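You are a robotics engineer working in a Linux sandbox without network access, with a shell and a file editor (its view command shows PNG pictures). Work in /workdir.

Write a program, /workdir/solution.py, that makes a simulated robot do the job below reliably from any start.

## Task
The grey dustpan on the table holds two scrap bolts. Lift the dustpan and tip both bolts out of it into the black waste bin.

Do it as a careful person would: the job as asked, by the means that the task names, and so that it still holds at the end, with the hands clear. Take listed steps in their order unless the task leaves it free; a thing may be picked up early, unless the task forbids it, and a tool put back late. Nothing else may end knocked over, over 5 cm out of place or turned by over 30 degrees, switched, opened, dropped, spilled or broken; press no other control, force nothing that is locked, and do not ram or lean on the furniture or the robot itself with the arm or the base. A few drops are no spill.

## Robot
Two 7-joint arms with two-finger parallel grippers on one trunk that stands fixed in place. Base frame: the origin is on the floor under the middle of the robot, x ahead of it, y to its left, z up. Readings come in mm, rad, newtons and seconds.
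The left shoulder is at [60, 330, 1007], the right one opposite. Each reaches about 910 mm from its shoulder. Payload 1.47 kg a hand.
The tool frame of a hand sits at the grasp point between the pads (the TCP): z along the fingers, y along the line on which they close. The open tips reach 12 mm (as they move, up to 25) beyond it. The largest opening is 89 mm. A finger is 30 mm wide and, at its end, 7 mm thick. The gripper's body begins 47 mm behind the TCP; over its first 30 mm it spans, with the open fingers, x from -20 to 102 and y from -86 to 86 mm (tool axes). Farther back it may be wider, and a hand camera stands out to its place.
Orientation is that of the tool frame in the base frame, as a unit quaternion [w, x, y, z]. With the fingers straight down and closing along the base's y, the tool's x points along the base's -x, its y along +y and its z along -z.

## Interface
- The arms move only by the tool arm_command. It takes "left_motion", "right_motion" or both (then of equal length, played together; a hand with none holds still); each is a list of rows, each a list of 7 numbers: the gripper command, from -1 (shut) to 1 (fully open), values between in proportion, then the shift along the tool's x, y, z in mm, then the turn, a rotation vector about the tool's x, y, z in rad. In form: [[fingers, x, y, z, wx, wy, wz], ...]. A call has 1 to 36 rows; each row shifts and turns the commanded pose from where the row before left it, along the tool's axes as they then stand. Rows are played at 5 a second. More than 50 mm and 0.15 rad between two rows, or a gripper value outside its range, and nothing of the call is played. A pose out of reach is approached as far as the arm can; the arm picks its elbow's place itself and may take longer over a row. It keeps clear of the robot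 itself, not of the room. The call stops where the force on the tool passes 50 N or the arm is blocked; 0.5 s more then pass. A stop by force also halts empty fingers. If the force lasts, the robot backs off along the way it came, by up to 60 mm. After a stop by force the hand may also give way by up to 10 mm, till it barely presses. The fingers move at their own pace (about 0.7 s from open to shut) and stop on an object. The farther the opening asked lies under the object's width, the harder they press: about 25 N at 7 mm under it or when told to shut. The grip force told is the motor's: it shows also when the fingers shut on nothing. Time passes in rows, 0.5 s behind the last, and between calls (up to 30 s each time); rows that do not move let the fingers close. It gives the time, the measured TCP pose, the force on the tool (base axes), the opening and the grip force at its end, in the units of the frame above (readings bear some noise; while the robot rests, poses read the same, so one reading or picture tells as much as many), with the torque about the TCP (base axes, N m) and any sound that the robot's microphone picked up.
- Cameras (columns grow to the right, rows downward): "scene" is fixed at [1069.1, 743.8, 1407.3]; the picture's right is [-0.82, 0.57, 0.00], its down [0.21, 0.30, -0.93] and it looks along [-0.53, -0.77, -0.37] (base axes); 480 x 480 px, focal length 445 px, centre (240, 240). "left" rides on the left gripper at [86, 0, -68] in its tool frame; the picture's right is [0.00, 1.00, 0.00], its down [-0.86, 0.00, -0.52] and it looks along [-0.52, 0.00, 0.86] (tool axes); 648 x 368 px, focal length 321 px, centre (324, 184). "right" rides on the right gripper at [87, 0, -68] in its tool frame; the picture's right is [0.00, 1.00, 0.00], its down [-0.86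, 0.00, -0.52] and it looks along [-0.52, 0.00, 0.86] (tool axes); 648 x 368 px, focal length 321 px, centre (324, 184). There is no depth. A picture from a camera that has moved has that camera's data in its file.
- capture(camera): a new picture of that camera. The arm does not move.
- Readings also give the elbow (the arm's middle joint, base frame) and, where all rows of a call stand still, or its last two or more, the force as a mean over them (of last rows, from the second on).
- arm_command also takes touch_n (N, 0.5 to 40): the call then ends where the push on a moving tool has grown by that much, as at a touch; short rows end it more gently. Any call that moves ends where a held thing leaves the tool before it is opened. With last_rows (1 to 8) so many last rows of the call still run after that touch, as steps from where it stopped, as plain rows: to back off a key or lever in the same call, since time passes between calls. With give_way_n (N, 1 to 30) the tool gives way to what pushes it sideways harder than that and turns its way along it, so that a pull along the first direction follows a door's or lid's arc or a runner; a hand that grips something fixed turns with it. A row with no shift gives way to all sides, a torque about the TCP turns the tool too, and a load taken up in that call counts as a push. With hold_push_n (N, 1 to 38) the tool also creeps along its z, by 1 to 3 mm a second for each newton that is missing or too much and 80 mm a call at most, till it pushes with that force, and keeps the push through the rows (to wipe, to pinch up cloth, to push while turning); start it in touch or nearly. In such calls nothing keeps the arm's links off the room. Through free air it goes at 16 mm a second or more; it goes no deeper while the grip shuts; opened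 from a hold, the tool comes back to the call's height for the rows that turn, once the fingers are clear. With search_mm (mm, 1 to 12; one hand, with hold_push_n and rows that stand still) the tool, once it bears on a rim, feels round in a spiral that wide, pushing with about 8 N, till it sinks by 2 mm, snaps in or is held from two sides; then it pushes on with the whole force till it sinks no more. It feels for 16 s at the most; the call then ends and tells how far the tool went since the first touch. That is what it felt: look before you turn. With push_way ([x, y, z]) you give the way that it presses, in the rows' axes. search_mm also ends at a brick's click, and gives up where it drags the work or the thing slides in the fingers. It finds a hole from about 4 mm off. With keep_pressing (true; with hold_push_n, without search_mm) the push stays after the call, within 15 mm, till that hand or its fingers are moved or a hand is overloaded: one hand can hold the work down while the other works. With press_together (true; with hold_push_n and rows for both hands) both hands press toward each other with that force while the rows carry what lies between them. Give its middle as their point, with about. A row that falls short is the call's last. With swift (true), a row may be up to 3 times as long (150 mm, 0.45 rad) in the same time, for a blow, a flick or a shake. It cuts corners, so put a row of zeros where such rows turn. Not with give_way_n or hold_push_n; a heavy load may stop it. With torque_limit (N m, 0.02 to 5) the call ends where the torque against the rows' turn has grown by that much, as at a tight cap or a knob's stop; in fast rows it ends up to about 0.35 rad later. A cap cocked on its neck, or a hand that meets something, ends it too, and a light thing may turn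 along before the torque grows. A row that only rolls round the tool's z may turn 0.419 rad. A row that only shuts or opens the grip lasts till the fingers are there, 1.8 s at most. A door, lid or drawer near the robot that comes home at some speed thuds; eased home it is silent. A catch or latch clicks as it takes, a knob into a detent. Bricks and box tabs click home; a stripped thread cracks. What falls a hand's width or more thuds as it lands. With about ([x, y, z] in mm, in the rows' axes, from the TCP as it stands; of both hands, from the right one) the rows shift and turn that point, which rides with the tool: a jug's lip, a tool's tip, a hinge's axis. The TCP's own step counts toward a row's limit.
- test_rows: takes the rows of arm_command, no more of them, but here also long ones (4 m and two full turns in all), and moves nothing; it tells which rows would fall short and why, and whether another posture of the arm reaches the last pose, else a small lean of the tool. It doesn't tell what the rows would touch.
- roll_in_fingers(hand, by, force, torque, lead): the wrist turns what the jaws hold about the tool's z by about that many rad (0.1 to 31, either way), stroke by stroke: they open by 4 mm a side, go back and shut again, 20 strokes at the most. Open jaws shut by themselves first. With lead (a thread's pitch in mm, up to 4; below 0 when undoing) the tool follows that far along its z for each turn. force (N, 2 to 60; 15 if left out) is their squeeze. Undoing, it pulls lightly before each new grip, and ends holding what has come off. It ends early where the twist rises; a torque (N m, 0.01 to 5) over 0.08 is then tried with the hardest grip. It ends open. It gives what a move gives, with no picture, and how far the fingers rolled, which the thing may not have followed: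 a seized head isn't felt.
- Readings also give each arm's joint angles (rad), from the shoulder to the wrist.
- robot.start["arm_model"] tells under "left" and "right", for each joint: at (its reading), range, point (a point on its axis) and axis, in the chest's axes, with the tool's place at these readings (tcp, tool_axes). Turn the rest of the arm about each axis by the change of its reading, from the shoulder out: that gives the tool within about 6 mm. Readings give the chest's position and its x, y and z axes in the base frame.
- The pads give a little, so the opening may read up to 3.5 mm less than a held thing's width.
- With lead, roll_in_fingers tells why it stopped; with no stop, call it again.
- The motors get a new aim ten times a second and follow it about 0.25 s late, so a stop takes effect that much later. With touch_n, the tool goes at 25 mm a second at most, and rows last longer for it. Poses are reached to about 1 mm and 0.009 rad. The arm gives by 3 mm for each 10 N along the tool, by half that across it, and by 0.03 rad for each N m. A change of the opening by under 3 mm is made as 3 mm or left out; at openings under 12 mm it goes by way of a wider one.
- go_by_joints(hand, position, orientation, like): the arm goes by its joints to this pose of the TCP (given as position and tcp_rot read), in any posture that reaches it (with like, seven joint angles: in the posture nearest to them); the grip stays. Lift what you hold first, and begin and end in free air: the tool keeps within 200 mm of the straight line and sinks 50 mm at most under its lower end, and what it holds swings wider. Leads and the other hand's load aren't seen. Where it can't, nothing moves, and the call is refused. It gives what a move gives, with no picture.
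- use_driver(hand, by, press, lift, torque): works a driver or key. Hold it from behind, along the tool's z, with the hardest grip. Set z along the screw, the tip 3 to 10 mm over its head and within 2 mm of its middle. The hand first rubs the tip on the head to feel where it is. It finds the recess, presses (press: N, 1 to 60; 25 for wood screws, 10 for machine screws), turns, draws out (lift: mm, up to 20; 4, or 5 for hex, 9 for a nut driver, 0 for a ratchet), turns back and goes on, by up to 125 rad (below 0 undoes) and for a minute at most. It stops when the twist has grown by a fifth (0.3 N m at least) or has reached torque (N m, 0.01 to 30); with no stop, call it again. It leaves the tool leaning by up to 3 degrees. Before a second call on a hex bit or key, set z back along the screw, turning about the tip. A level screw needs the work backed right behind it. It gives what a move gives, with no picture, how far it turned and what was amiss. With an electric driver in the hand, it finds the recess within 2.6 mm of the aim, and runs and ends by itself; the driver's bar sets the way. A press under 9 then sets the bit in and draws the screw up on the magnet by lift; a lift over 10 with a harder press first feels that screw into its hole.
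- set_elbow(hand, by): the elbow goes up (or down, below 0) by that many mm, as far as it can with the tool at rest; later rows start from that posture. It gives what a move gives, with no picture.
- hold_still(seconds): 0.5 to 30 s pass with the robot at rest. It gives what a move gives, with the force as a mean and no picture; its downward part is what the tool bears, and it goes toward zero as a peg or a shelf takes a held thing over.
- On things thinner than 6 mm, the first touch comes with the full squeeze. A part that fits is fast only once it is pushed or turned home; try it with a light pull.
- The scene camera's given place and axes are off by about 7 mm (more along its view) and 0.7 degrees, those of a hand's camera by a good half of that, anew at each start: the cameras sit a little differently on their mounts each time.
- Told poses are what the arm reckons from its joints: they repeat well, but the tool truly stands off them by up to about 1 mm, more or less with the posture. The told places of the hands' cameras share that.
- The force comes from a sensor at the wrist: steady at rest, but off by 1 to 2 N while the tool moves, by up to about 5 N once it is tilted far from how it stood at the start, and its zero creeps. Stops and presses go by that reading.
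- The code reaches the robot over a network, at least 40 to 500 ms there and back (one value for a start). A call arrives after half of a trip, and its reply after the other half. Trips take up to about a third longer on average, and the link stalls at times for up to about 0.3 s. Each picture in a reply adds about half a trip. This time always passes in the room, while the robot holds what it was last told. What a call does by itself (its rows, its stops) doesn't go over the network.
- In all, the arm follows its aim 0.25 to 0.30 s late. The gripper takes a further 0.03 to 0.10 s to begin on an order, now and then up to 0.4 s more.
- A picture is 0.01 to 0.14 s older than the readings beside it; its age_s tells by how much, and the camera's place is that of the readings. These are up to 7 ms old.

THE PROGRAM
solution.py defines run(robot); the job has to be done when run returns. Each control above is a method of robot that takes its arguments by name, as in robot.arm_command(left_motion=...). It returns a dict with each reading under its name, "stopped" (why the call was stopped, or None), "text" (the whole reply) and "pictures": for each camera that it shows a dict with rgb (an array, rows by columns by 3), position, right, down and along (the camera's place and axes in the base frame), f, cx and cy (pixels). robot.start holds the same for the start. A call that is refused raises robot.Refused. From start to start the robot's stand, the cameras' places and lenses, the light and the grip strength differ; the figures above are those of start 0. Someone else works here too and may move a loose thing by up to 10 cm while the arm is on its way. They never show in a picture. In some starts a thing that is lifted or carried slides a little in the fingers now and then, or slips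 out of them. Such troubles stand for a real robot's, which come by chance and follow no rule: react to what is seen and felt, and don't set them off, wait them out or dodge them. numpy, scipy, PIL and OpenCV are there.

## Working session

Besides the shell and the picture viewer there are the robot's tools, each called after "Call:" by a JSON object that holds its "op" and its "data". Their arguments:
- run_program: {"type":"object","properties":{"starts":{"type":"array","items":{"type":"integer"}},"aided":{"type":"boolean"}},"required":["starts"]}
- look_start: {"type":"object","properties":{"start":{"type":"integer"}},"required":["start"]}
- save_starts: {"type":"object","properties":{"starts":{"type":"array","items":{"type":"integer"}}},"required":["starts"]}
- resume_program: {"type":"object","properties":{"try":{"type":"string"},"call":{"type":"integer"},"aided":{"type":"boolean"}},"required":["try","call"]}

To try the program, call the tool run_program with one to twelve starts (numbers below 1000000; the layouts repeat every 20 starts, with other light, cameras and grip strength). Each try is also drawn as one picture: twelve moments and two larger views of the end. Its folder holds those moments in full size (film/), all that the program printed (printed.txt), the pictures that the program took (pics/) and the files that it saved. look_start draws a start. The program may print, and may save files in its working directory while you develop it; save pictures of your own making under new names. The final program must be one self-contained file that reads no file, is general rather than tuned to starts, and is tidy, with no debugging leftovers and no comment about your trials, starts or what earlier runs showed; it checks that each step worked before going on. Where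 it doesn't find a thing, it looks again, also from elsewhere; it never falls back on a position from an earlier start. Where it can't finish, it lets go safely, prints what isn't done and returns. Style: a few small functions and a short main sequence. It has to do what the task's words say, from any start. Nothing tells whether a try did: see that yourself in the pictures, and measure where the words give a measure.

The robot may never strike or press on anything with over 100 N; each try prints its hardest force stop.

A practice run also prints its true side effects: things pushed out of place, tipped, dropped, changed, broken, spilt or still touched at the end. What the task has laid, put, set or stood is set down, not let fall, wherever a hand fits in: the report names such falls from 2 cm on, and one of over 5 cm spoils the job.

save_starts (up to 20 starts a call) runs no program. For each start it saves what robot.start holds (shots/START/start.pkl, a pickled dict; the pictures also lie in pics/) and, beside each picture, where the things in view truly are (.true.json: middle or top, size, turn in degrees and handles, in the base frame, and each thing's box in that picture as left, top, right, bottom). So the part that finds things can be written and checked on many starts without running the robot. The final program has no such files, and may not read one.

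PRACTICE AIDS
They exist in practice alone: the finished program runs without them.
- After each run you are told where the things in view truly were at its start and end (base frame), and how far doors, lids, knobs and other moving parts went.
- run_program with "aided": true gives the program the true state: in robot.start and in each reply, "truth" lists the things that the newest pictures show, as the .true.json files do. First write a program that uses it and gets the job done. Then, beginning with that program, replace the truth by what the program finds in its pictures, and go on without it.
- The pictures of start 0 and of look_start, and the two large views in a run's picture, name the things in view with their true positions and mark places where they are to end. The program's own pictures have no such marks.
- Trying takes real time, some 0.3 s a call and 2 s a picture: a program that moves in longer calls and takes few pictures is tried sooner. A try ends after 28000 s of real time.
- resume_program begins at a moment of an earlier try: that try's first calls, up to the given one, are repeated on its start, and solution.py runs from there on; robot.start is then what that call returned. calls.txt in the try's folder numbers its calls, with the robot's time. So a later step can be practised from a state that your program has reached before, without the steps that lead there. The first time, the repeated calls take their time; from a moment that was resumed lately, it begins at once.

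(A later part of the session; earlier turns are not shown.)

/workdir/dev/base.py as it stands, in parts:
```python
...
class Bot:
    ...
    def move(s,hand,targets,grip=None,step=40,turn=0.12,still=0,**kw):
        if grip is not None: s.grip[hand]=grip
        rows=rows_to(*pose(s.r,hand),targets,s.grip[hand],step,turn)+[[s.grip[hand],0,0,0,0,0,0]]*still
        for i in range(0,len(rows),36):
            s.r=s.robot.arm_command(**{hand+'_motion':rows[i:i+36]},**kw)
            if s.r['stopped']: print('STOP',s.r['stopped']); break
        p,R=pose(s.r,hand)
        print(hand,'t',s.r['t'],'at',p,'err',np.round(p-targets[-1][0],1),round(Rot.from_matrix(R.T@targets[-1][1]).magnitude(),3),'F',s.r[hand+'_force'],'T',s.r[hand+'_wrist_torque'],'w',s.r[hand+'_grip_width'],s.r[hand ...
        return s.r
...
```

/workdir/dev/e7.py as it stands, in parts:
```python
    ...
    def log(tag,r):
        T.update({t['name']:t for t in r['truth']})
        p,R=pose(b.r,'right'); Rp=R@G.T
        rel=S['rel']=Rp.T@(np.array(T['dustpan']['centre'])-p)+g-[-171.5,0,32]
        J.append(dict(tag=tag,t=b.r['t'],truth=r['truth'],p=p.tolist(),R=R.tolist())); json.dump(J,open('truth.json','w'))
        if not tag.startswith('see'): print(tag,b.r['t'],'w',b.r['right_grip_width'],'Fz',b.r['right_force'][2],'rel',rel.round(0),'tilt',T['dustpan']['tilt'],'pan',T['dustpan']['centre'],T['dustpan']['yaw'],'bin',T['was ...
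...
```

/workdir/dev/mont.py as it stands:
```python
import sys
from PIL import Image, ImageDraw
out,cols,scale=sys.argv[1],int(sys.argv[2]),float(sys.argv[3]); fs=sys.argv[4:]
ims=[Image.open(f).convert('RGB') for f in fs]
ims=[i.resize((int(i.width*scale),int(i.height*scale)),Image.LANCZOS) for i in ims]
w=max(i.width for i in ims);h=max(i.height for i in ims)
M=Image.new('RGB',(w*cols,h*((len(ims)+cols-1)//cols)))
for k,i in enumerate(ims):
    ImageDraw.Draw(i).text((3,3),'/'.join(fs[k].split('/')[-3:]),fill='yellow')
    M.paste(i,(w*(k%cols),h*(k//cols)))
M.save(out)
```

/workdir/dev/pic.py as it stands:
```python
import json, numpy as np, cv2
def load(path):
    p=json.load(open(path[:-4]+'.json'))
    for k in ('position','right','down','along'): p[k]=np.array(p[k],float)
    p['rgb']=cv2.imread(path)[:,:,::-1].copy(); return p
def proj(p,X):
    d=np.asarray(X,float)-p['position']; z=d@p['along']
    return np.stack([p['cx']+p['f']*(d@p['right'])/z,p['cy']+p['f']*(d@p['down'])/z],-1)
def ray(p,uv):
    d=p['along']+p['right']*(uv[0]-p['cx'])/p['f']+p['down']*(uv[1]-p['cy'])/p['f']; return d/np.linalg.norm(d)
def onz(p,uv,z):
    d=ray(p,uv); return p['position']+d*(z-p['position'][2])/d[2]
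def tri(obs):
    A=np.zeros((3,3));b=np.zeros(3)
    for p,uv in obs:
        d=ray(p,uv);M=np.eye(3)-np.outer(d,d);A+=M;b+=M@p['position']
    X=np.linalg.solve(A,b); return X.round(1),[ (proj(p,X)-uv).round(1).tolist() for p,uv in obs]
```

Call:
{"op": "run_program", "data": {"starts": [2,3,5,10,11,12,13,14,15,16,17,18], "aided": true}}

```text
start 2: the program ran to its end; ended at 23 s after 19 calls; force stops 0; side effects: none; picture: runs/008_start2/film.png
truly, at the start (base frame, mm): dustpan middle [690.0, 208.0, 802.0], turned -90.0 degrees; waste bin middle [755.0, -236.0, 906.0], turned -90.0 degrees; bolt middle [720.0, 170.0, 782.0], turned -90.0 degrees; bolt middle [660.0, 170.0, 782.0], turned -90.0 degrees
truly, at the end (base frame, mm): dustpan middle [648.0, 193.0, 802.0], turned -81.0 degrees; waste bin middle [755.0, -236.0, 906.0], turned -90.0 degrees; bolt middle [766.0, 142.0, 780.0], turned -72.0 degrees; bolt middle [741.0, 144.0, 780.0], turned -70.0 degrees; tape roll middle [880.0, 230.0, 794.0], turned -90.0 degrees; fibre tag middle [910.0, 40.0, 771.0], turned -74.0 degrees; fibre tag middle [910.0, -40.0, 771.0], turned -82.0 degrees; tape roll middle [890.0, 350.0, 794.0], turned -90.0 degrees

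start 3: the program ran to its end; ended at 41 s after 28 calls; force stops 0; side effects: none; picture: runs/008_start3/film.png
truly, at the start (base frame, mm): dustpan middle [640.0, 258.0, 802.0], turned -90.0 degrees; waste bin middle [705.0, -186.0, 906.0], turned -90.0 degrees; bolt middle [670.0, 220.0, 782.0], turned -90.0 degrees; bolt middle [610.0, 220.0, 782.0], turned -90.0 degrees
truly, at the end (base frame, mm): dustpan middle [640.0, 250.0, 802.0], turned -90.0 degrees; waste bin middle [700.0, -185.0, 906.0], turned -90.0 degrees; bolt middle [680.0, -172.0, 783.0], turned -114.0 degrees; bolt middle [645.0, -159.0, 781.0], turned 86.0 degrees; fibre tag middle [860.0, -70.0, 771.0], turned -90.0 degrees

start 5: the program ran to its end; ended at 52 s after 38 calls; force stops 0; side effects: none; picture: runs/008_start5/film.png
truly, at the start (base frame, mm): dustpan middle [690.0, 208.0, 802.0], turned -90.0 degrees; waste bin middle [755.0, -236.0, 906.0], turned -90.0 degrees; bolt middle [720.0, 170.0, 782.0], turned -90.0 degrees; bolt middle [660.0, 170.0, 782.0], turned -90.0 degrees
truly, at the end (base frame, mm): dustpan middle [692.0, 206.0, 802.0], turned -90.0 degrees; waste bin middle [755.0, -236.0, 906.0], turned -90.0 degrees; bolt middle [749.0, -312.0, 781.0], turned 2.0 degrees; bolt middle [801.0, -243.0, 781.0], turned -113.0 degrees; fibre tag middle [910.0, -120.0, 771.0], turned -90.0 degrees

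start 10: the program ran to its end; ended at 47 s after 28 calls; force stops 0; side effects: none; picture: runs/008_start10/film.png
truly, at the start (base frame, mm): dustpan middle [690.0, 258.0, 802.0], turned -90.0 degrees; waste bin middle [755.0, -186.0, 906.0], turned -90.0 degrees; bolt middle [720.0, 220.0, 782.0], turned -90.0 degrees; bolt middle [660.0, 220.0, 782.0], turned -90.0 degrees
truly, at the end (base frame, mm): dustpan middle [689.0, 258.0, 802.0], turned -90.0 degrees; waste bin middle [757.0, -184.0, 906.0], turned -90.0 degrees; bolt middle [715.0, -228.0, 783.0], turned 22.0 degrees; bolt middle [725.0, -263.0, 783.0], turned -31.0 degrees; fibre tag middle [910.0, -70.0, 771.0], turned -90.0 degrees

start 11: the program ran to its end; ended at 41 s after 28 calls; force stops 0; side effects: none; picture: runs/008_start11/film.png
truly, at the start (base frame, mm): dustpan middle [690.0, 208.0, 802.0], turned -90.0 degrees; waste bin middle [755.0, -236.0, 906.0], turned -90.0 degrees; bolt middle [720.0, 170.0, 782.0], turned -90.0 degrees; bolt middle [660.0, 170.0, 782.0], turned -90.0 degrees
truly, at the end (base frame, mm): dustpan middle [690.0, 209.0, 802.0], turned -90.0 degrees; waste bin middle [755.0, -236.0, 906.0], turned -90.0 degrees; bolt middle [773.0, -302.0, 782.0], turned -103.0 degrees; bolt middle [686.0, -280.0, 781.0], turned -66.0 degrees; fibre tag middle [910.0, -120.0, 771.0], turned -90.0 degrees

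start 12: the program ran to its end; ended at 46 s after 28 calls; force stops 0; side effects: none; picture: runs/008_start12/film.png
truly, at the start (base frame, mm): dustpan middle [640.0, 258.0, 802.0], turned -90.0 degrees; waste bin middle [705.0, -186.0, 906.0], turned -90.0 degrees; bolt middle [670.0, 220.0, 782.0], turned -90.0 degrees; bolt middle [610.0, 220.0, 782.0], turned -90.0 degrees
truly, at the end (base frame, mm): dustpan middle [639.0, 254.0, 802.0], turned -90.0 degrees; waste bin middle [705.0, -186.0, 906.0], turned -90.0 degrees; bolt middle [758.0, -224.0, 781.0], turned -156.0 degrees; bolt middle [759.0, -206.0, 786.0], turned 77.0 degrees; fibre tag middle [860.0, -70.0, 771.0], turned -90.0 degrees

start 13: the program ran to its end; ended at 43 s after 28 calls; force stops 0; side effects: none; picture: runs/008_start13/film.png
truly, at the start (base frame, mm): dustpan middle [690.0, 258.0, 802.0], turned -90.0 degrees; waste bin middle [755.0, -186.0, 906.0], turned -90.0 degrees; bolt middle [720.0, 220.0, 782.0], turned -90.0 degrees; bolt middle [660.0, 220.0, 782.0], turned -90.0 degrees
truly, at the end (base frame, mm): dustpan middle [689.0, 260.0, 802.0], turned -90.0 degrees; waste bin middle [757.0, -187.0, 906.0], turned -90.0 degrees; bolt middle [727.0, -169.0, 780.0], turned -147.0 degrees; bolt middle [775.0, -236.0, 780.0], turned -117.0 degrees; fibre tag middle [910.0, -70.0, 771.0], turned -90.0 degrees

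start 14: the program ran to its end; ended at 45 s after 28 calls; force stops 0; side effects: none; picture: runs/008_start14/film.png
truly, at the start (base frame, mm): dustpan middle [690.0, 208.0, 802.0], turned -90.0 degrees; waste bin middle [755.0, -236.0, 906.0], turned -90.0 degrees; bolt middle [720.0, 170.0, 782.0], turned -90.0 degrees; bolt middle [660.0, 170.0, 782.0], turned -90.0 degrees
truly, at the end (base frame, mm): dustpan middle [695.0, 208.0, 802.0], turned -90.0 degrees; waste bin middle [755.0, -236.0, 906.0], turned -90.0 degrees; bolt middle [767.0, -296.0, 780.0], turned 36.0 degrees; bolt middle [717.0, -285.0, 782.0], turned 37.0 degrees; fibre tag middle [910.0, -120.0, 771.0], turned -90.0 degrees

start 15: the program ran to its end; ended at 44 s after 28 calls; force stops 0; side effects: none; picture: runs/008_start15/film.png
truly, at the start (base frame, mm): dustpan middle [640.0, 258.0, 802.0], turned -90.0 degrees; waste bin middle [705.0, -186.0, 906.0], turned -90.0 degrees; bolt middle [670.0, 220.0, 782.0], turned -90.0 degrees; bolt middle [610.0, 220.0, 782.0], turned -90.0 degrees
truly, at the end (base frame, mm): dustpan middle [641.0, 258.0, 802.0], turned -91.0 degrees; waste bin middle [707.0, -188.0, 906.0], turned -90.0 degrees; bolt middle [685.0, -265.0, 784.0], turned -32.0 degrees; bolt middle [723.0, -242.0, 783.0], turned -119.0 degrees; fibre tag middle [860.0, -70.0, 771.0], turned -90.0 degrees

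start 16: the program ran to its end; ended at 43 s after 28 calls; force stops 0; side effects: none; picture: runs/008_start16/film.png
truly, at the start (base frame, mm): dustpan middle [690.0, 258.0, 802.0], turned -90.0 degrees; waste bin middle [755.0, -186.0, 906.0], turned -90.0 degrees; bolt middle [720.0, 220.0, 782.0], turned -90.0 degrees; bolt middle [660.0, 220.0, 782.0], turned -90.0 degrees
truly, at the end (base frame, mm): dustpan middle [690.0, 257.0, 802.0], turned -90.0 degrees; waste bin middle [753.0, -185.0, 906.0], turned -90.0 degrees; bolt middle [676.0, -186.0, 783.0], turned -90.0 degrees; bolt middle [772.0, -123.0, 781.0], turned -170.0 degrees; fibre tag middle [910.0, -70.0, 771.0], turned -90.0 degrees

start 17: the program ran to its end; ended at 39 s after 28 calls; force stops 0; side effects: none; picture: runs/008_start17/film.png
truly, at the start (base frame, mm): dustpan middle [690.0, 208.0, 802.0], turned -90.0 degrees; waste bin middle [755.0, -236.0, 906.0], turned -90.0 degrees; bolt middle [720.0, 170.0, 782.0], turned -90.0 degrees; bolt middle [660.0, 170.0, 782.0], turned -90.0 degrees
truly, at the end (base frame, mm): dustpan middle [690.0, 207.0, 802.0], turned -89.0 degrees; waste bin middle [756.0, -238.0, 906.0], turned -90.0 degrees; bolt middle [733.0, -279.0, 780.0], turned -83.0 degrees; bolt middle [700.0, -202.0, 783.0], turned 127.0 degrees; fibre tag middle [910.0, -120.0, 771.0], turned -90.0 degrees

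start 18: the program ran to its end; ended at 23 s after 19 calls; force stops 0; side effects: none; picture: runs/008_start18/film.png
truly, at the start (base frame, mm): dustpan middle [690.0, 258.0, 802.0], turned -90.0 degrees; waste bin middle [755.0, -186.0, 906.0], turned -90.0 degrees; bolt middle [720.0, 220.0, 782.0], turned -90.0 degrees; bolt middle [660.0, 220.0, 782.0], turned -90.0 degrees
truly, at the end (base frame, mm): dustpan middle [687.0, 264.0, 802.0], turned -90.0 degrees; waste bin middle [755.0, -186.0, 906.0], turned -90.0 degrees; bolt middle [718.0, 225.0, 782.0], turned -90.0 degrees; bolt middle [658.0, 226.0, 782.0], turned -89.0 degrees; tape roll middle [880.0, 280.0, 794.0], turned -90.0 degrees; fibre tag middle [910.0, 90.0, 771.0], turned -74.0 degrees; tape roll middle [890.0, 400.0, 794.0], turned -90.0 degrees; fibre tag middle [910.0, 10.0, 771.0], turned -82.0 degrees; sticker roll middle [1010.0, 270.0, 795.0], turned -90.0 degrees
```

```bash
cd /workdir; for s in 2 18 5; do echo == $s; sed 's/\.0,/,/g; s/\.0\]/]/g; s/bin.*\]\]//' runs/008_start$s/log.txt | grep -v -e ^park -e ^high -e ^look -e ^up -e ^pre -e ^down | cut -c1-150; done; for s in 3 10 11 12 13 14 15 16 17; do echo $s $(grep -e ^lift -e ^rise -e ^tip -e ^back runs/008_start$s/log.txt | sed 's/ w .* rel//; s/ pan .*\]\]//'); done; grep -h "touch z" runs/008*/log.txt | awk '{print $5}' | tr '\n' ' '
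```

```text
== 2
touch 14.4 w 35.6 Fz 0.6 rel [0. 0. 3.] tilt 0 pan [690, 208, 802] -90.0   stopped in row 10 (right hand): the force on the tool changed by as much as
touch z [568.6, 181.2, 801]
shut 15.9 w 2.6 Fz 0.2 rel [-1.  1.  1.] tilt 0 pan [690, 208, 802] -90.0   
lift 17.4 w 3.3 Fz -3.9 rel [-1.  1.  0.] tilt 1 pan [691, 209, 821] -89.0   
rise 19.4 w 0.0 Fz -0.3 rel [ -72.  -84. -218.] tilt 0 pan [648, 193, 802] -81.0   stopped in row 7 (right hand): the held thing left the tool; the co
end 19.4 w 0.0 Fz -0.3 rel [ -72.  -84. -218.] tilt 0 pan [648, 193, 802] -81.0   stopped in row 7 (right hand): the held thing left the tool; the com
== 18
touch 14.9 w 35.7 Fz 0.6 rel [ 0. -0.  2.] tilt 0 pan [690, 258, 802] -90.0   stopped in row 11 (right hand): the force on the tool changed by as much
touch z [569, 231.9, 801.8]
shut 17.1 w 2.7 Fz 0.0 rel [-1. -0.  1.] tilt 0 pan [690, 258, 803] -90.0   
lift 18.4 w 3.3 Fz -3.1 rel [-1.  0. -0.] tilt 1 pan [690, 259, 820] -90.0   
rise 20.0 w 0.0 Fz 0.0 rel [ -31.  -16. -114.] tilt 0 pan [687, 264, 802] -90.0   stopped in row 4 (right hand): the held thing left the tool; the com
end 20.0 w 0.0 Fz 0.0 rel [ -31.  -16. -114.] tilt 0 pan [687, 264, 802] -90.0   stopped in row 4 (right hand): the held thing left the tool; the comm
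== 5
touch 15.2 w 35.5 Fz 1.0 rel [ 0. -0.  3.] tilt 0 pan [690, 208, 802] -90.0   stopped in row 10 (right hand): the force on the tool changed by as much
touch z [569.2, 181.4, 801.7]
shut 17.4 w 2.7 Fz -0.1 rel [-1. -0.  0.] tilt 0 pan [689, 208, 803] -90.0   
lift 19.5 w 2.7 Fz 3.8 rel [ -1.   0. -21.] tilt 0 pan [691, 209, 802] -90.0   
redo 21.2 w 35.9 Fz 0.4 rel [ -2.   1. -15.] tilt 0 pan [691, 209, 802] -90.0   
touch 26.6 w 35.9 Fz 0.7 rel [-0. -1.  3.] tilt 0 pan [691, 209, 802] -90.0   stopped in row 10 (right hand): the force on the tool changed by as much
touch z [570.8, 182.2, 801.3]
shut 28.7 w 2.7 Fz -2.1 rel [-1. -0.  1.] tilt 1 pan [690, 209, 803] -90.0   
lift 30.1 w 3.1 Fz -3.4 rel [-1.  0.  0.] tilt 1 pan [691, 210, 820] -90.0   
rise 32.6 w 3.1 Fz -3.0 rel [ 0.  0. -5.] tilt 1 pan [752, 99, 1093] -89.0   
tip 36.9 w 3.1 Fz -1.8 rel [ 2.  0. -3.] tilt 96 pan [755, -247, 1237] 94.0  thud, thud 
back 41.5 w 3.1 Fz -2.6 rel [ 3.  0. -8.] tilt 5 pan [691, 207, 824] -90.0 bin [755, -236] []  
set 43.8 w 2.7 Fz 0.2 rel [ 3.  0. -7.] tilt 0 pan [692, 206, 802] -90.0 bin [755, -236] []  stopped in row 7 (right hand): the force on the tool chan
open 45.4 w 35.9 Fz 0.3 rel [ 2.  1. -7.] tilt 0 pan [692, 206, 802] -90.0 bin [755, -236] []  
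3 lift 18.5 [-0. 0. -0.] tilt 1 rise 20.8 [-0. 0. -6.] tilt 1 tip 25.5 [ 7. -0. -3.] tilt 94 thud, thud back 30.7 [ 9. -0. -12.] tilt 6 pan [638.0, 252.0, 821.0] -89.0 bin [700.0, -185.0] []
10 lift 19.5 [-1. -1. -1.] tilt 1 rise 23.0 [-1. -1. -1.] tilt 4 tip 28.5 [ 2. -1. 1.] tilt 92 thud, thud back 34.4 [-0. -1. -0.] tilt 1
11 lift 17.2 [-1. 0. -1.] tilt 1 rise 20.4 [-0. 0. -0.] tilt 3 tip 24.4 [2. 0. 1.] tilt 92 thud, thud back 29.7 [-1. 0. -0.] tilt 1
12 lift 20.6 [-0. -0. -0.] tilt 1 rise 24.1 [-0. -0. 0.] tilt 4 tip 29.0 [2. 0. 2.] tilt 92 thud, thud back 34.8 [ 4. 0. -7.] tilt 4
13 lift 18.2 [-1. -0. -1.] tilt 1 rise 21.4 [-1. -0. -0.] tilt 4 tip 26.2 [1. 0. 2.] tilt 92 thud, thud back 31.6 [-1. -0. -0.] tilt 1 pan [690.0, 257.0, 831.0] -90.0 bin [757.0, -187.0] []
14 lift 19.0 [-1. -0. -1.] tilt 1 rise 21.7 [-1. 0. -1.] tilt 4 tip 26.5 [ 1. -0. 1.] tilt 92 thud, thud back 32.5 [-1. -1. -1.] tilt 1
15 lift 20.3 [-0. 1. -1.] tilt 1 rise 22.9 [-2. -0. -8.] tilt 1 tip 28.1 [-1. 0. -5.] tilt 95 thud back 33.1 [ -1. 0. -14.] tilt 6 pan [640.0, 260.0, 821.0] -90.0 bin [707.0, -188.0] []
16 lift 18.3 [-0. 0. -0.] tilt 1 rise 21.7 [-1. 0. -1.] tilt 4 tip 26.0 [1. 0. 3.] tilt 92 thud, thud back 30.8 [-0. 1. -1.] tilt 1
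17 lift 17.9 [-1. 0. -0.] tilt 1 rise 20.4 [-0. -0. -0.] tilt 4 tip 24.4 [2. 0. 1.] tilt 92 thud, thud back 28.9 [-1. -0. -0.] tilt 1 pan [686.0, 210.0, 835.0] -89.0 bin [756.0, -238.0] []
802.3] 801.6] 801.1] 802.4] 801.9] 801.1] 802.2] 800.9] 801.8] 801.0] 801.4] 801.7] 801.3] 
```

```bash
cd /workdir; ls runs/008_start15/pics/*.png | xargs -n1 basename | tr '\n' ' '; python3 dev/mont.py view/m.png 4 0.72 $(ls runs/008_start15/pics/*_{left,right}.png | grep -v 000_ | sort) $(ls runs/008_start2/pics/*_{left,right}.png | sort | tail -2)
```

```text
000_left.png 000_right.png 000_scene.png 002_left.png 005_right.png 007_right.png 012_right.png 013_left.png 015_right.png 018_right.png 019_left.png 020_scene.png 022_left.png 023_right.png 026_right.png 031_right.png 034_right.png 
```

View /workdir/view/m.png

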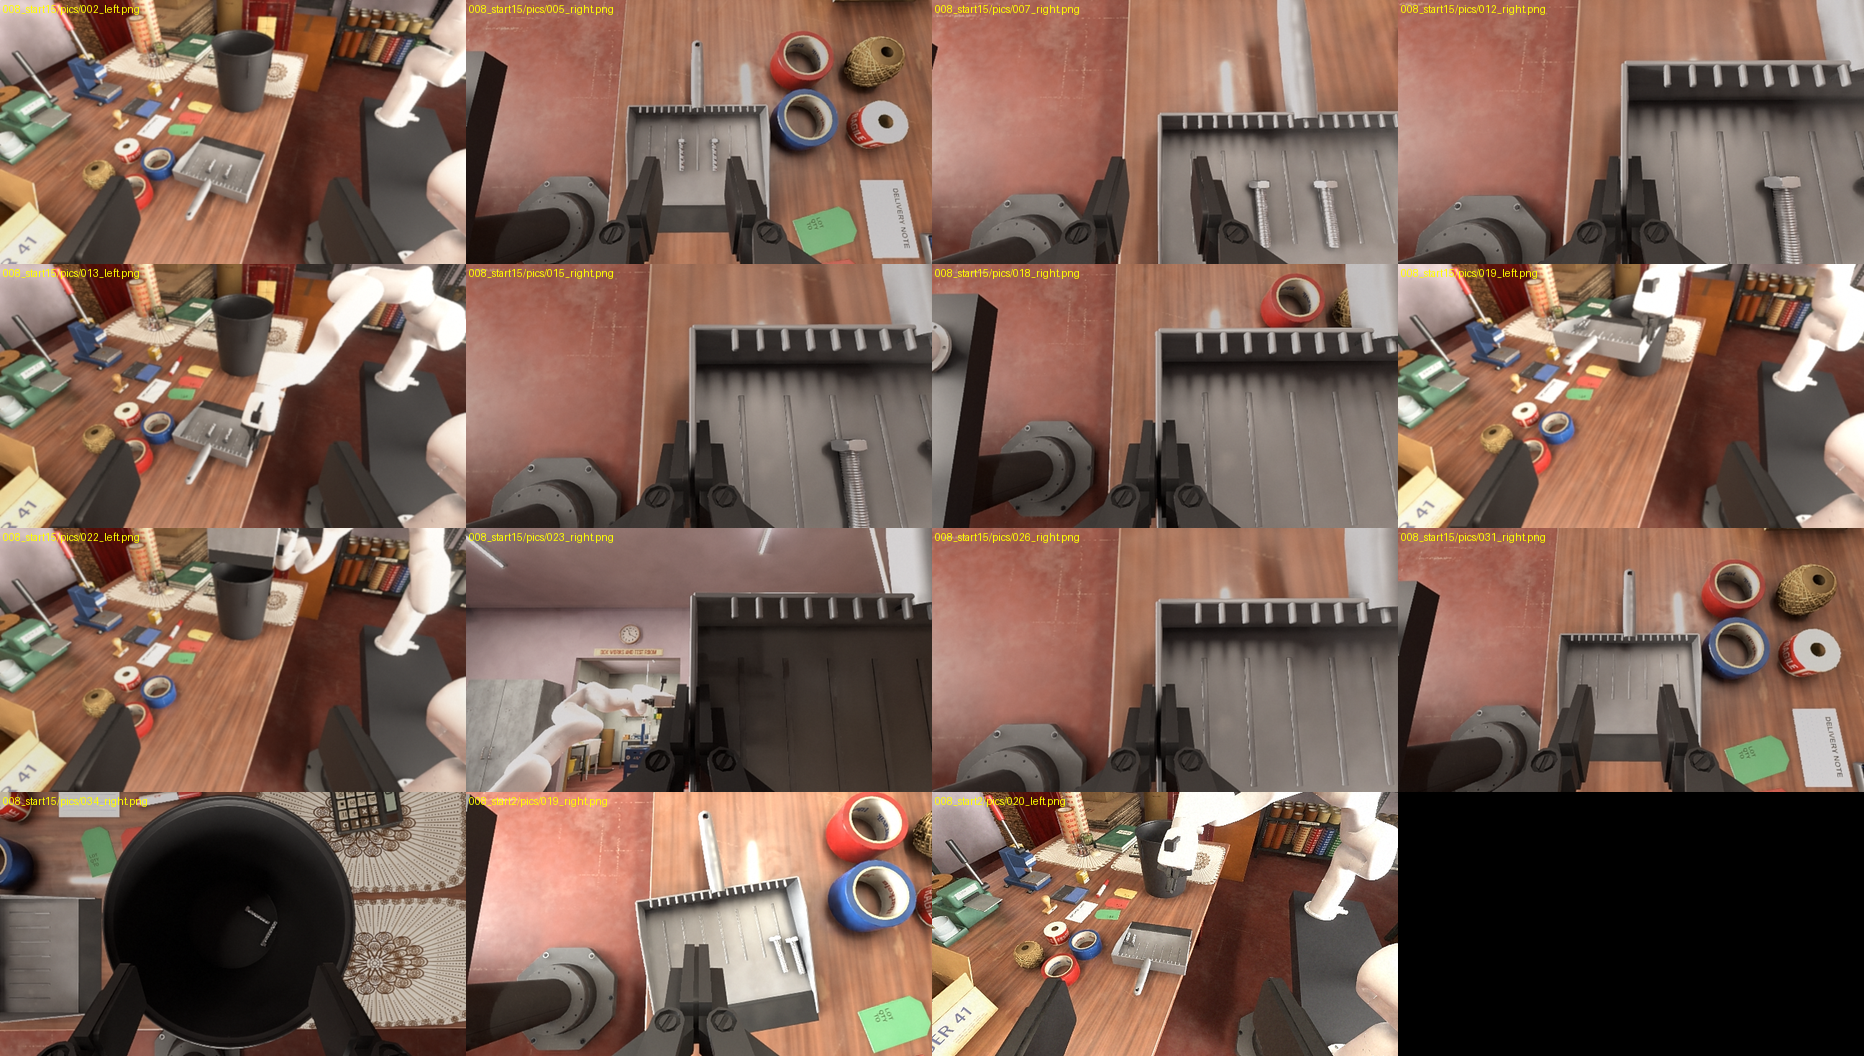

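```bash
cd /workdir; python3 - <<'E'
import json,numpy as np,glob
for s in (3,5,10,12,15):
    J=json.load(open(f'runs/008_start{s}/truth.json'))
    for j in J:
        if j['tag'] in('lift','rise','see scene'):
            T={t['name']:t for t in j['truth']}; P=T['dustpan']; a=np.radians(P['yaw'])
            R=np.array([[np.cos(a),np.sin(a)],[-np.sin(a),np.cos(a)]])
            print(s,j['tag'],P['tilt'],[((R@(np.array(t['centre'][:2])-P['centre'][:2])-[171.5,0]).round().tolist(),t['yaw']-P['yaw']) for t in j['truth'] if t['name']=='bolt'])
E
cd dev; python3 - <<'E'
from pic import *
P={k:load(f'../runs/002_start0/pics/{k:03d}_left.png') for k in (5,7,10,12,15,17,20,22)}
# side wall profile: rays cut with the plane of the near wall
def onx(p,uv,x):
    d=ray(p,uv); return (p['position']+d*(x-p['position'][0])/d[0]).round(1)
for k,o,pts in ((20,(648,736),[(805,783),(909,784),(660,758)]),(22,(1296,736),[(1343,826),(1355,825),(1590,886),(1655,886),(1652,822)])):
    print(k,[onx(P[k],np.array(q)-o,518.5) for q in pts])
E
```

```text
3 lift 1 [([-134.0, 30.0], 0.0), ([-134.0, -30.0], 0.0)]
3 rise 1 [([-133.0, 30.0], 0.0), ([-134.0, -30.0], 0.0)]
3 see scene 1 [([-133.0, 30.0], 0.0), ([-134.0, -30.0], 0.0)]
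5 lift 0 [([-134.0, 30.0], 0.0), ([-134.0, -30.0], 1.0)]
5 lift 1 [([-134.0, 30.0], 1.0), ([-134.0, -29.0], 1.0)]
5 rise 1 [([-134.0, 30.0], 0.0), ([-134.0, -30.0], 0.0)]
5 see scene 1 [([-133.0, 30.0], 0.0), ([-134.0, -30.0], 0.0)]
10 lift 1 [([-133.0, 29.0], -1.0), ([-133.0, -31.0], -1.0)]
10 rise 4 [([-132.0, 30.0], -1.0), ([-133.0, -30.0], -1.0)]
10 see scene 4 [([-133.0, 29.0], -1.0), ([-133.0, -30.0], -1.0)]
12 lift 1 [([-134.0, 30.0], 0.0), ([-134.0, -30.0], 0.0)]
12 rise 4 [([-132.0, 30.0], -1.0), ([-133.0, -30.0], -1.0)]
12 see scene 4 [([-132.0, 30.0], -1.0), ([-133.0, -30.0], -1.0)]
15 lift 1 [([-134.0, 30.0], 0.0), ([-134.0, -30.0], 0.0)]
15 rise 1 [([-98.0, 110.0], 3.0), ([-92.0, 97.0], 13.0)]
15 see scene 1 [([-96.0, 109.0], 3.0), ([-92.0, 96.0], 13.0)]
20 [array([518.5, 253.1, 816.7]), array([518.5, 305. , 817.1]), array([518.5, 169.4, 794.9])]
22 [array([518.5,  82.4, 769.8]), array([518.5,  90.7, 769. ]), array([518.5, 258.8, 817.3]), array([518.5, 301.4, 817.5]), array([518.5, 301.2, 767.9])]
```

```bash
cd /workdir; cat > dev/vis.py <<'E'
import cv2
import numpy as np
from scipy.optimize import least_squares
from scipy.spatial.transform import Rotation

# Shapes in mm. The pan's frame: origin under the middle of the lip, x out of the mouth, z up.
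PAN_HALF, PAN_DEPTH, WALL_TOP, WALL_KINK, LIP_STRIP = 122.5, 215.0, 50.0, 170.0, 45.0
PAN_BODY = np.array([[x, side * PAN_HALF, z] for side in (-1, 1) for x, z in
                     ((0, 1), (-WALL_KINK, WALL_TOP), (-PAN_DEPTH, WALL_TOP), (-PAN_DEPTH, 1))])
HANDLE_ROOT, HANDLE_END, HANDLE_HALF = np.array([-235.0, 0, 45]), np.array([-325.0, 0, 54]), 11.0
BIN_RIM, BIN_FOOT, BIN_HEIGHT = 120.0, 95.0, 272.0
RING = np.array([[np.cos(a), np.sin(a), 0] for a in np.linspace(0, 2 * np.pi, 48, endpoint=False)])
BIN_BODY = np.vstack([RING * BIN_FOOT, RING * BIN_RIM + [0, 0, BIN_HEIGHT]])
UP = np.array([0.0, 0.0, 1.0])


def frame(place=(0, 0, 0), yaw=0.0, pitch=0.0, roll=0.0):
    """A pose as a 4 x 4 matrix; angles in degrees, and a positive pitch lowers the x axis."""
    pose = np.eye(4)
    pose[:3, :3] = Rotation.from_euler("ZYX", [yaw, pitch, roll], degrees=True).as_matrix()
    pose[:3, 3] = place
    return pose


def carry(pose, points):
    return np.asarray(points, float) @ pose[:3, :3].T + pose[:3, 3]


def grid(*axes):
    return np.stack(np.meshgrid(*axes, indexing="ij"), -1).reshape(-1, len(axes)).astype(float)


class View:
    """A picture with its camera, and maps of how colourless and how light each pixel is."""

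    def __init__(self, picture):
        self.eye = np.asarray(picture["position"], float)
        self.axes = np.array([picture[k] for k in ("right", "down", "along")], float)
        self.focal, self.centre = picture["f"], np.array([picture["cx"], picture["cy"]]) - 0.5
        rgb = cv2.GaussianBlur(np.asarray(picture["rgb"], np.float32), (0, 0), 0.8)
        top = rgb.max(2)
        self.grey = np.clip(1.15 - (top - rgb.min(2)) / (top + 20) / 0.25, 0, 1)
        self.light = np.log(rgb.mean(2) + 12)

    def project(self, points):
        local = (points - self.eye) @ self.axes.T
        return local[..., :2] / np.maximum(local[..., 2:], 1) * self.focal + self.centre

    def hide(self, points, margin):
        """Blanks what lies behind the convex body with these corners."""
        hull = cv2.convexHull(np.clip(self.project(points), -3000, 3000).astype(np.int32))
        mask = np.zeros(self.grey.shape, np.uint8)
        cv2.fillConvexPoly(mask, hull, 1)
        cv2.polylines(mask, [hull], True, 1, 2 * margin)
        self.grey[mask > 0] = self.light[mask > 0] = np.nan

    def hide_fingers(self, tool, opening):
        for side in (-1, 1):
            for thick, end in ((14, 22 - opening / 9), (40, -8 - opening / 9)):
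                self.hide(carry(tool, grid((-15, 15), side * (opening / 2 + np.array([0, thick])), (-40, end))), 9)


def sample(image, pixels):
    """The image's values at these pixels (an array of rows), NaN outside it."""
    return cv2.remap(image, pixels.astype(np.float32), None, cv2.INTER_LINEAR, borderValue=np.nan)


def seen_mean(values, default):
    """The mean of each row; values that are hidden count as the default."""
    return np.where(np.isnan(values), default, values).mean(-1)


def steps(image, inside, outside, cap):
    """How much higher the image is inside than outside, as a mean over pairs of pixels, -1 to 1."""
    return seen_mean(np.clip((sample(image, inside) - sample(image, outside)) / cap, -1, 1), 0)


def pan_likeness(view, places, yaw):
    """For many places of the pan's middle: is there a grey tray with a dark lip and a handle?"""
    def pixels(xs, ys, z):
        return view.project(places[:, None] + carry(frame(yaw=yaw), grid(np.add(xs, PAN_DEPTH / 2), ys, [z])))

    across, lengthwise, handle = (-80, -27, 27, 80), (-80, -130, -180), (-265, -290, -315)
    lip, floor, front = pixels([-22], across, 2), pixels([-75], across, 2), pixels([25], across, 0)
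    return (steps(view.light, floor, lip, 0.5) + steps(view.light, front, lip, 0.5) + steps(view.grey, lip, front, 0.6)
            + 2 * steps(view.grey, pixels(lengthwise, (-95, 95), 15), pixels(lengthwise, (-152, 152), 15), 0.6)
            + steps(view.grey, pixels([-185], (-80, -50, 50, 80), 25), pixels([-250], (-80, -50, 50, 80), 25), 0.6)
            + steps(view.grey, pixels(handle, (0, 0), 50), pixels(handle, (-35, 35), 50), 0.6))


def bin_likeness(view, places):
    """For many places of the bin's foot: is there a dark, colourless cone on a lighter ground?"""
    toward = (view.eye - places) * [1, 1, 0]
    toward /= np.linalg.norm(toward, axis=1, keepdims=True) + 1e-6
    across = np.cross(UP, toward)
    spots = [(way * across, share) for way in (-1, 1) for share in (0.05, 0.3, 0.6, 0.9)]
    spots += [(toward * np.cos(a) + across * np.sin(a), 0) for a in (-0.8, 0, 0.8)]
    spots += [(-toward * np.cos(a) + across * np.sin(a), 1) for a in (-0.8, 0, 0.8)]
    inside, outside = (view.project(np.stack(
        [places + way * (BIN_FOOT + share * (BIN_RIM - BIN_FOOT) + gap) + UP * share * BIN_HEIGHT
         for way, share in spots], 1)) for gap in (-22, 22))
    return steps(view.light, outside, inside, 0.6) + steps(view.grey, inside, outside, 0.6)


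def outline(view, pose, corners):
    """The edges that bound a convex body in the picture, each with the body on its right."""
    order = cv2.convexHull(view.project(carry(pose, corners)).astype(np.float32), returnPoints=False)[:, 0]
    return list(zip(corners[order], corners[np.roll(order, -1)]))


def pan_edges(view, pose):
    """Edges as (start, end, map): across each, the map falls from the right side to the left."""
    edges = [(a, b, view.grey) for a, b in outline(view, pose, PAN_BODY)]
    edges.append((np.array([-LIP_STRIP, -100, 3]), np.array([-LIP_STRIP, 100, 3]), view.light))
    edges[-1] = (edges[-1][1], edges[-1][0], view.light)
    side = np.cross(HANDLE_END - HANDLE_ROOT, carry(np.linalg.inv(pose), view.eye) - HANDLE_ROOT)
    side *= HANDLE_HALF / np.linalg.norm(side)
    return edges + [(HANDLE_END + side, HANDLE_ROOT + side, view.grey), (HANDLE_ROOT - side, HANDLE_END - side, view.grey)]


def bin_edges(view, pose):
    dark = 0.5 * view.grey - view.light
    return [(a, b, dark) for a, b in outline(view, pose, BIN_BODY)]


def match_edges(view, pose, edges, reach):
    """Points along the model's edges, the picture's nearest strong edges, and which were found."""
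    points, normals, profiles = [], [], []
    offsets = np.arange(-reach - 2, reach + 3)
    for start, end, image in edges:
        count = max(1, int(np.linalg.norm(end - start) / 9))
        along = start + (end - start) * (np.arange(count)[:, None] + 0.5) / count
        way = np.diff(view.project(carry(pose, [start, end])), axis=0)[0]
        normal = np.array([way[1], -way[0]]) / (np.linalg.norm(way) + 1e-9)
        points.append(along)
        normals.append(np.tile(normal, (count, 1)))
        profiles.append(sample(image, view.project(carry(pose, along))[:, None] + offsets[:, None] * normal))
    points, normals, profiles = np.vstack(points), np.vstack(normals), np.vstack(profiles)
    fall = (profiles[:, :-4] + profiles[:, 1:-3] - profiles[:, 3:-1] - profiles[:, 4:]) / 2
    seen = ~np.isnan(fall).any(1)
    points, normals, fall, offsets = points[seen], normals[seen], fall[seen], offsets[2:-2]
    best = np.argmax(fall * (1 - 0.5 * (offsets / reach) ** 2), axis=1)
    peak = np.clip(fall - 0.6 * fall[np.arange(len(best)), best, None], 0, None) * (abs(offsets - offsets[best, None]) < 3)
    shift = peak @ offsets / (peak.sum(1) + 1e-9)
    return points, normals, view.project(carry(pose, points)) + shift[:, None] * normals, fall.max(1, initial=0) > 0.2


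def fit(views, pose, edges_of, slack, reaches=(14, 9, 5, 4)):
    """Moves a model till its edges lie on the pictures' edges.

    slack is how far x, y, z (mm), yaw, pitch and roll (degrees) may be off.
    Gives the pose and the share of the visible edges that agree with it."""
    def moved(change):
        return pose @ frame(change[:3] * slack[:3], *(change[3:] * slack[3:]))

    def misses(change):
        now = moved(change)
        return np.concatenate([np.where(found, ((view.project(carry(now, points)) - pixels) * normals).sum(1), 99)
                               for view, (points, normals, pixels, found) in zip(views, matches)])

    slack, change = np.asarray(slack, float), np.zeros(6)
    for reach in reaches:
        matches = [match_edges(view, moved(change), edges_of(view, moved(change)), reach) for view in views]
        change = least_squares(lambda c: np.append(misses(c), 3 * c), change, loss="cauchy", f_scale=reach / 3,
                               diff_step=None, max_nfev=8).x
    left = np.abs(misses(change))
    return moved(change), (left < 2.5).sum() / max(len(left), 25)


def search_pan(views, heights):
    """The best fit of the pan anywhere in front of the robot, and its quality."""
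    places = grid(np.arange(300, 1001, 25), np.arange(-600, 701, 25), heights)
    yaws = np.arange(-180, 180, 12)
    scores = np.array([sum(pan_likeness(view, places, yaw) for view in views) for yaw in yaws])
    fits = []
    for _ in range(4):
        turn, spot = np.unravel_index(scores.argmax(), scores.shape)
        guess = frame(places[spot], yaws[turn]) @ frame([PAN_DEPTH / 2, 0, 0])
        fits.append(fit(views, guess, pan_edges, (30, 30, 30, 10, 0, 0), (18, 14, 9, 5, 4)))
        scores[:, np.linalg.norm(places - places[spot], axis=1) < 40] = -np.inf
    return max(fits, key=lambda found: found[1])


def search_bin(views, middle, span):
    """The best fit of the bin on the table within span of middle, and its quality."""
    places = middle + grid(np.arange(-span, span + 1, 15), np.arange(-span, span + 1, 15), [0])
    best = places[np.argmax(sum(bin_likeness(view, places) for view in views))]
    return fit(views, frame(best), bin_edges, (30, 30, 0, 0, 0, 0))
E
cat > dev/t1.py <<'E'
import sys,pickle,json,time; sys.path.insert(0,'dev')
from vis import *
from base import pose
def draw(pic,view,T,edges_of,col):
    im=pic
    for a,b,_ in edges_of(view,T):
        p,q=view.project(carry(T,[a,b]))*2+.5; cv2.arrowedLine(im,tuple(p.astype(int)),tuple(q.astype(int)),col,1,tipLength=.03)
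def desc(T): return T[:3,3].round(1).tolist(), Rotation.from_matrix(T[:3,:3]).as_euler('ZYX',degrees=True).round(1).tolist()
if __name__=='__main__':
  for s in range(int(sys.argv[1])):
    S=pickle.load(open(f'shots/{s}/start.pkl','rb')); tr={t['name']:t for t in json.load(open(f'shots/{s}/pics/000_scene.true.json'))['things']}
    V=[]
    for h in('left','right'):
        v=View(S['pictures'][h]); T=np.eye(4); T[:3,3],T[:3,:3]=pose(S,h); v.hide_fingers(T,S[h+'_grip_width']); V.append(v)
    t=time.time(); P,q=search_pan(V,np.arange(680,881,50)); t1=time.time()-t
    t=time.time(); B,qb=search_bin(V,np.array([650,0,P[2,3]]),600); t2=time.time()-t
    c=tr['dustpan']['centre']; b=tr['waste bin']['centre']
    print(s,'pan',(P[:3,3]-[c[0],c[1]-171.5,770]).round(1),desc(P)[1][0],round(q,2),'bin',(B[:2,3]-b[:2]).round(1),round(qb,2),round(t1,1),round(t2,2))
    if s==0:
        ims=[]
        for h,v in zip(('left','right'),V):
            im=S['pictures'][h]['rgb'][:,:,::-1].copy(); im[np.isnan(v.grey),0]=200; im=cv2.resize(im,None,fx=2,fy=2); draw(im,v,P,pan_edges,(0,255,0)); draw(im,v,B,bin_edges,(0,255,255)); ims.append(im[240:])
        cv2.imwrite('view/m.png',np.vstack(ims))
E
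python3 dev/t1.py 6
```

```text
0 pan [-1.  -1.7 -3.6] -89.6 0.97 bin [ 0.2 -4.6] 0.84 1.9 0.08
1 pan [  7.5   0.4 -14.2] -89.9 0.95 bin [10.4 -8.5] 0.98 2.0 0.09
2 pan [ 12.6   4.1 -15.5] -90.0 0.83 bin [15.  -4.9] 0.93 2.1 0.08
3 pan [  9.2   5.8 -10.8] -90.0 0.87 bin [13.8 -4.1] 0.81 1.8 0.09
4 pan [-1.9 -0.9  6.5] -89.0 0.69 bin [-0.4  6.7] 0.58 1.9 0.09
5 pan [ 1.  -0.  -9.7] -89.5 0.98 bin [ 5.6 -6.9] 0.87 1.9 0.08
```

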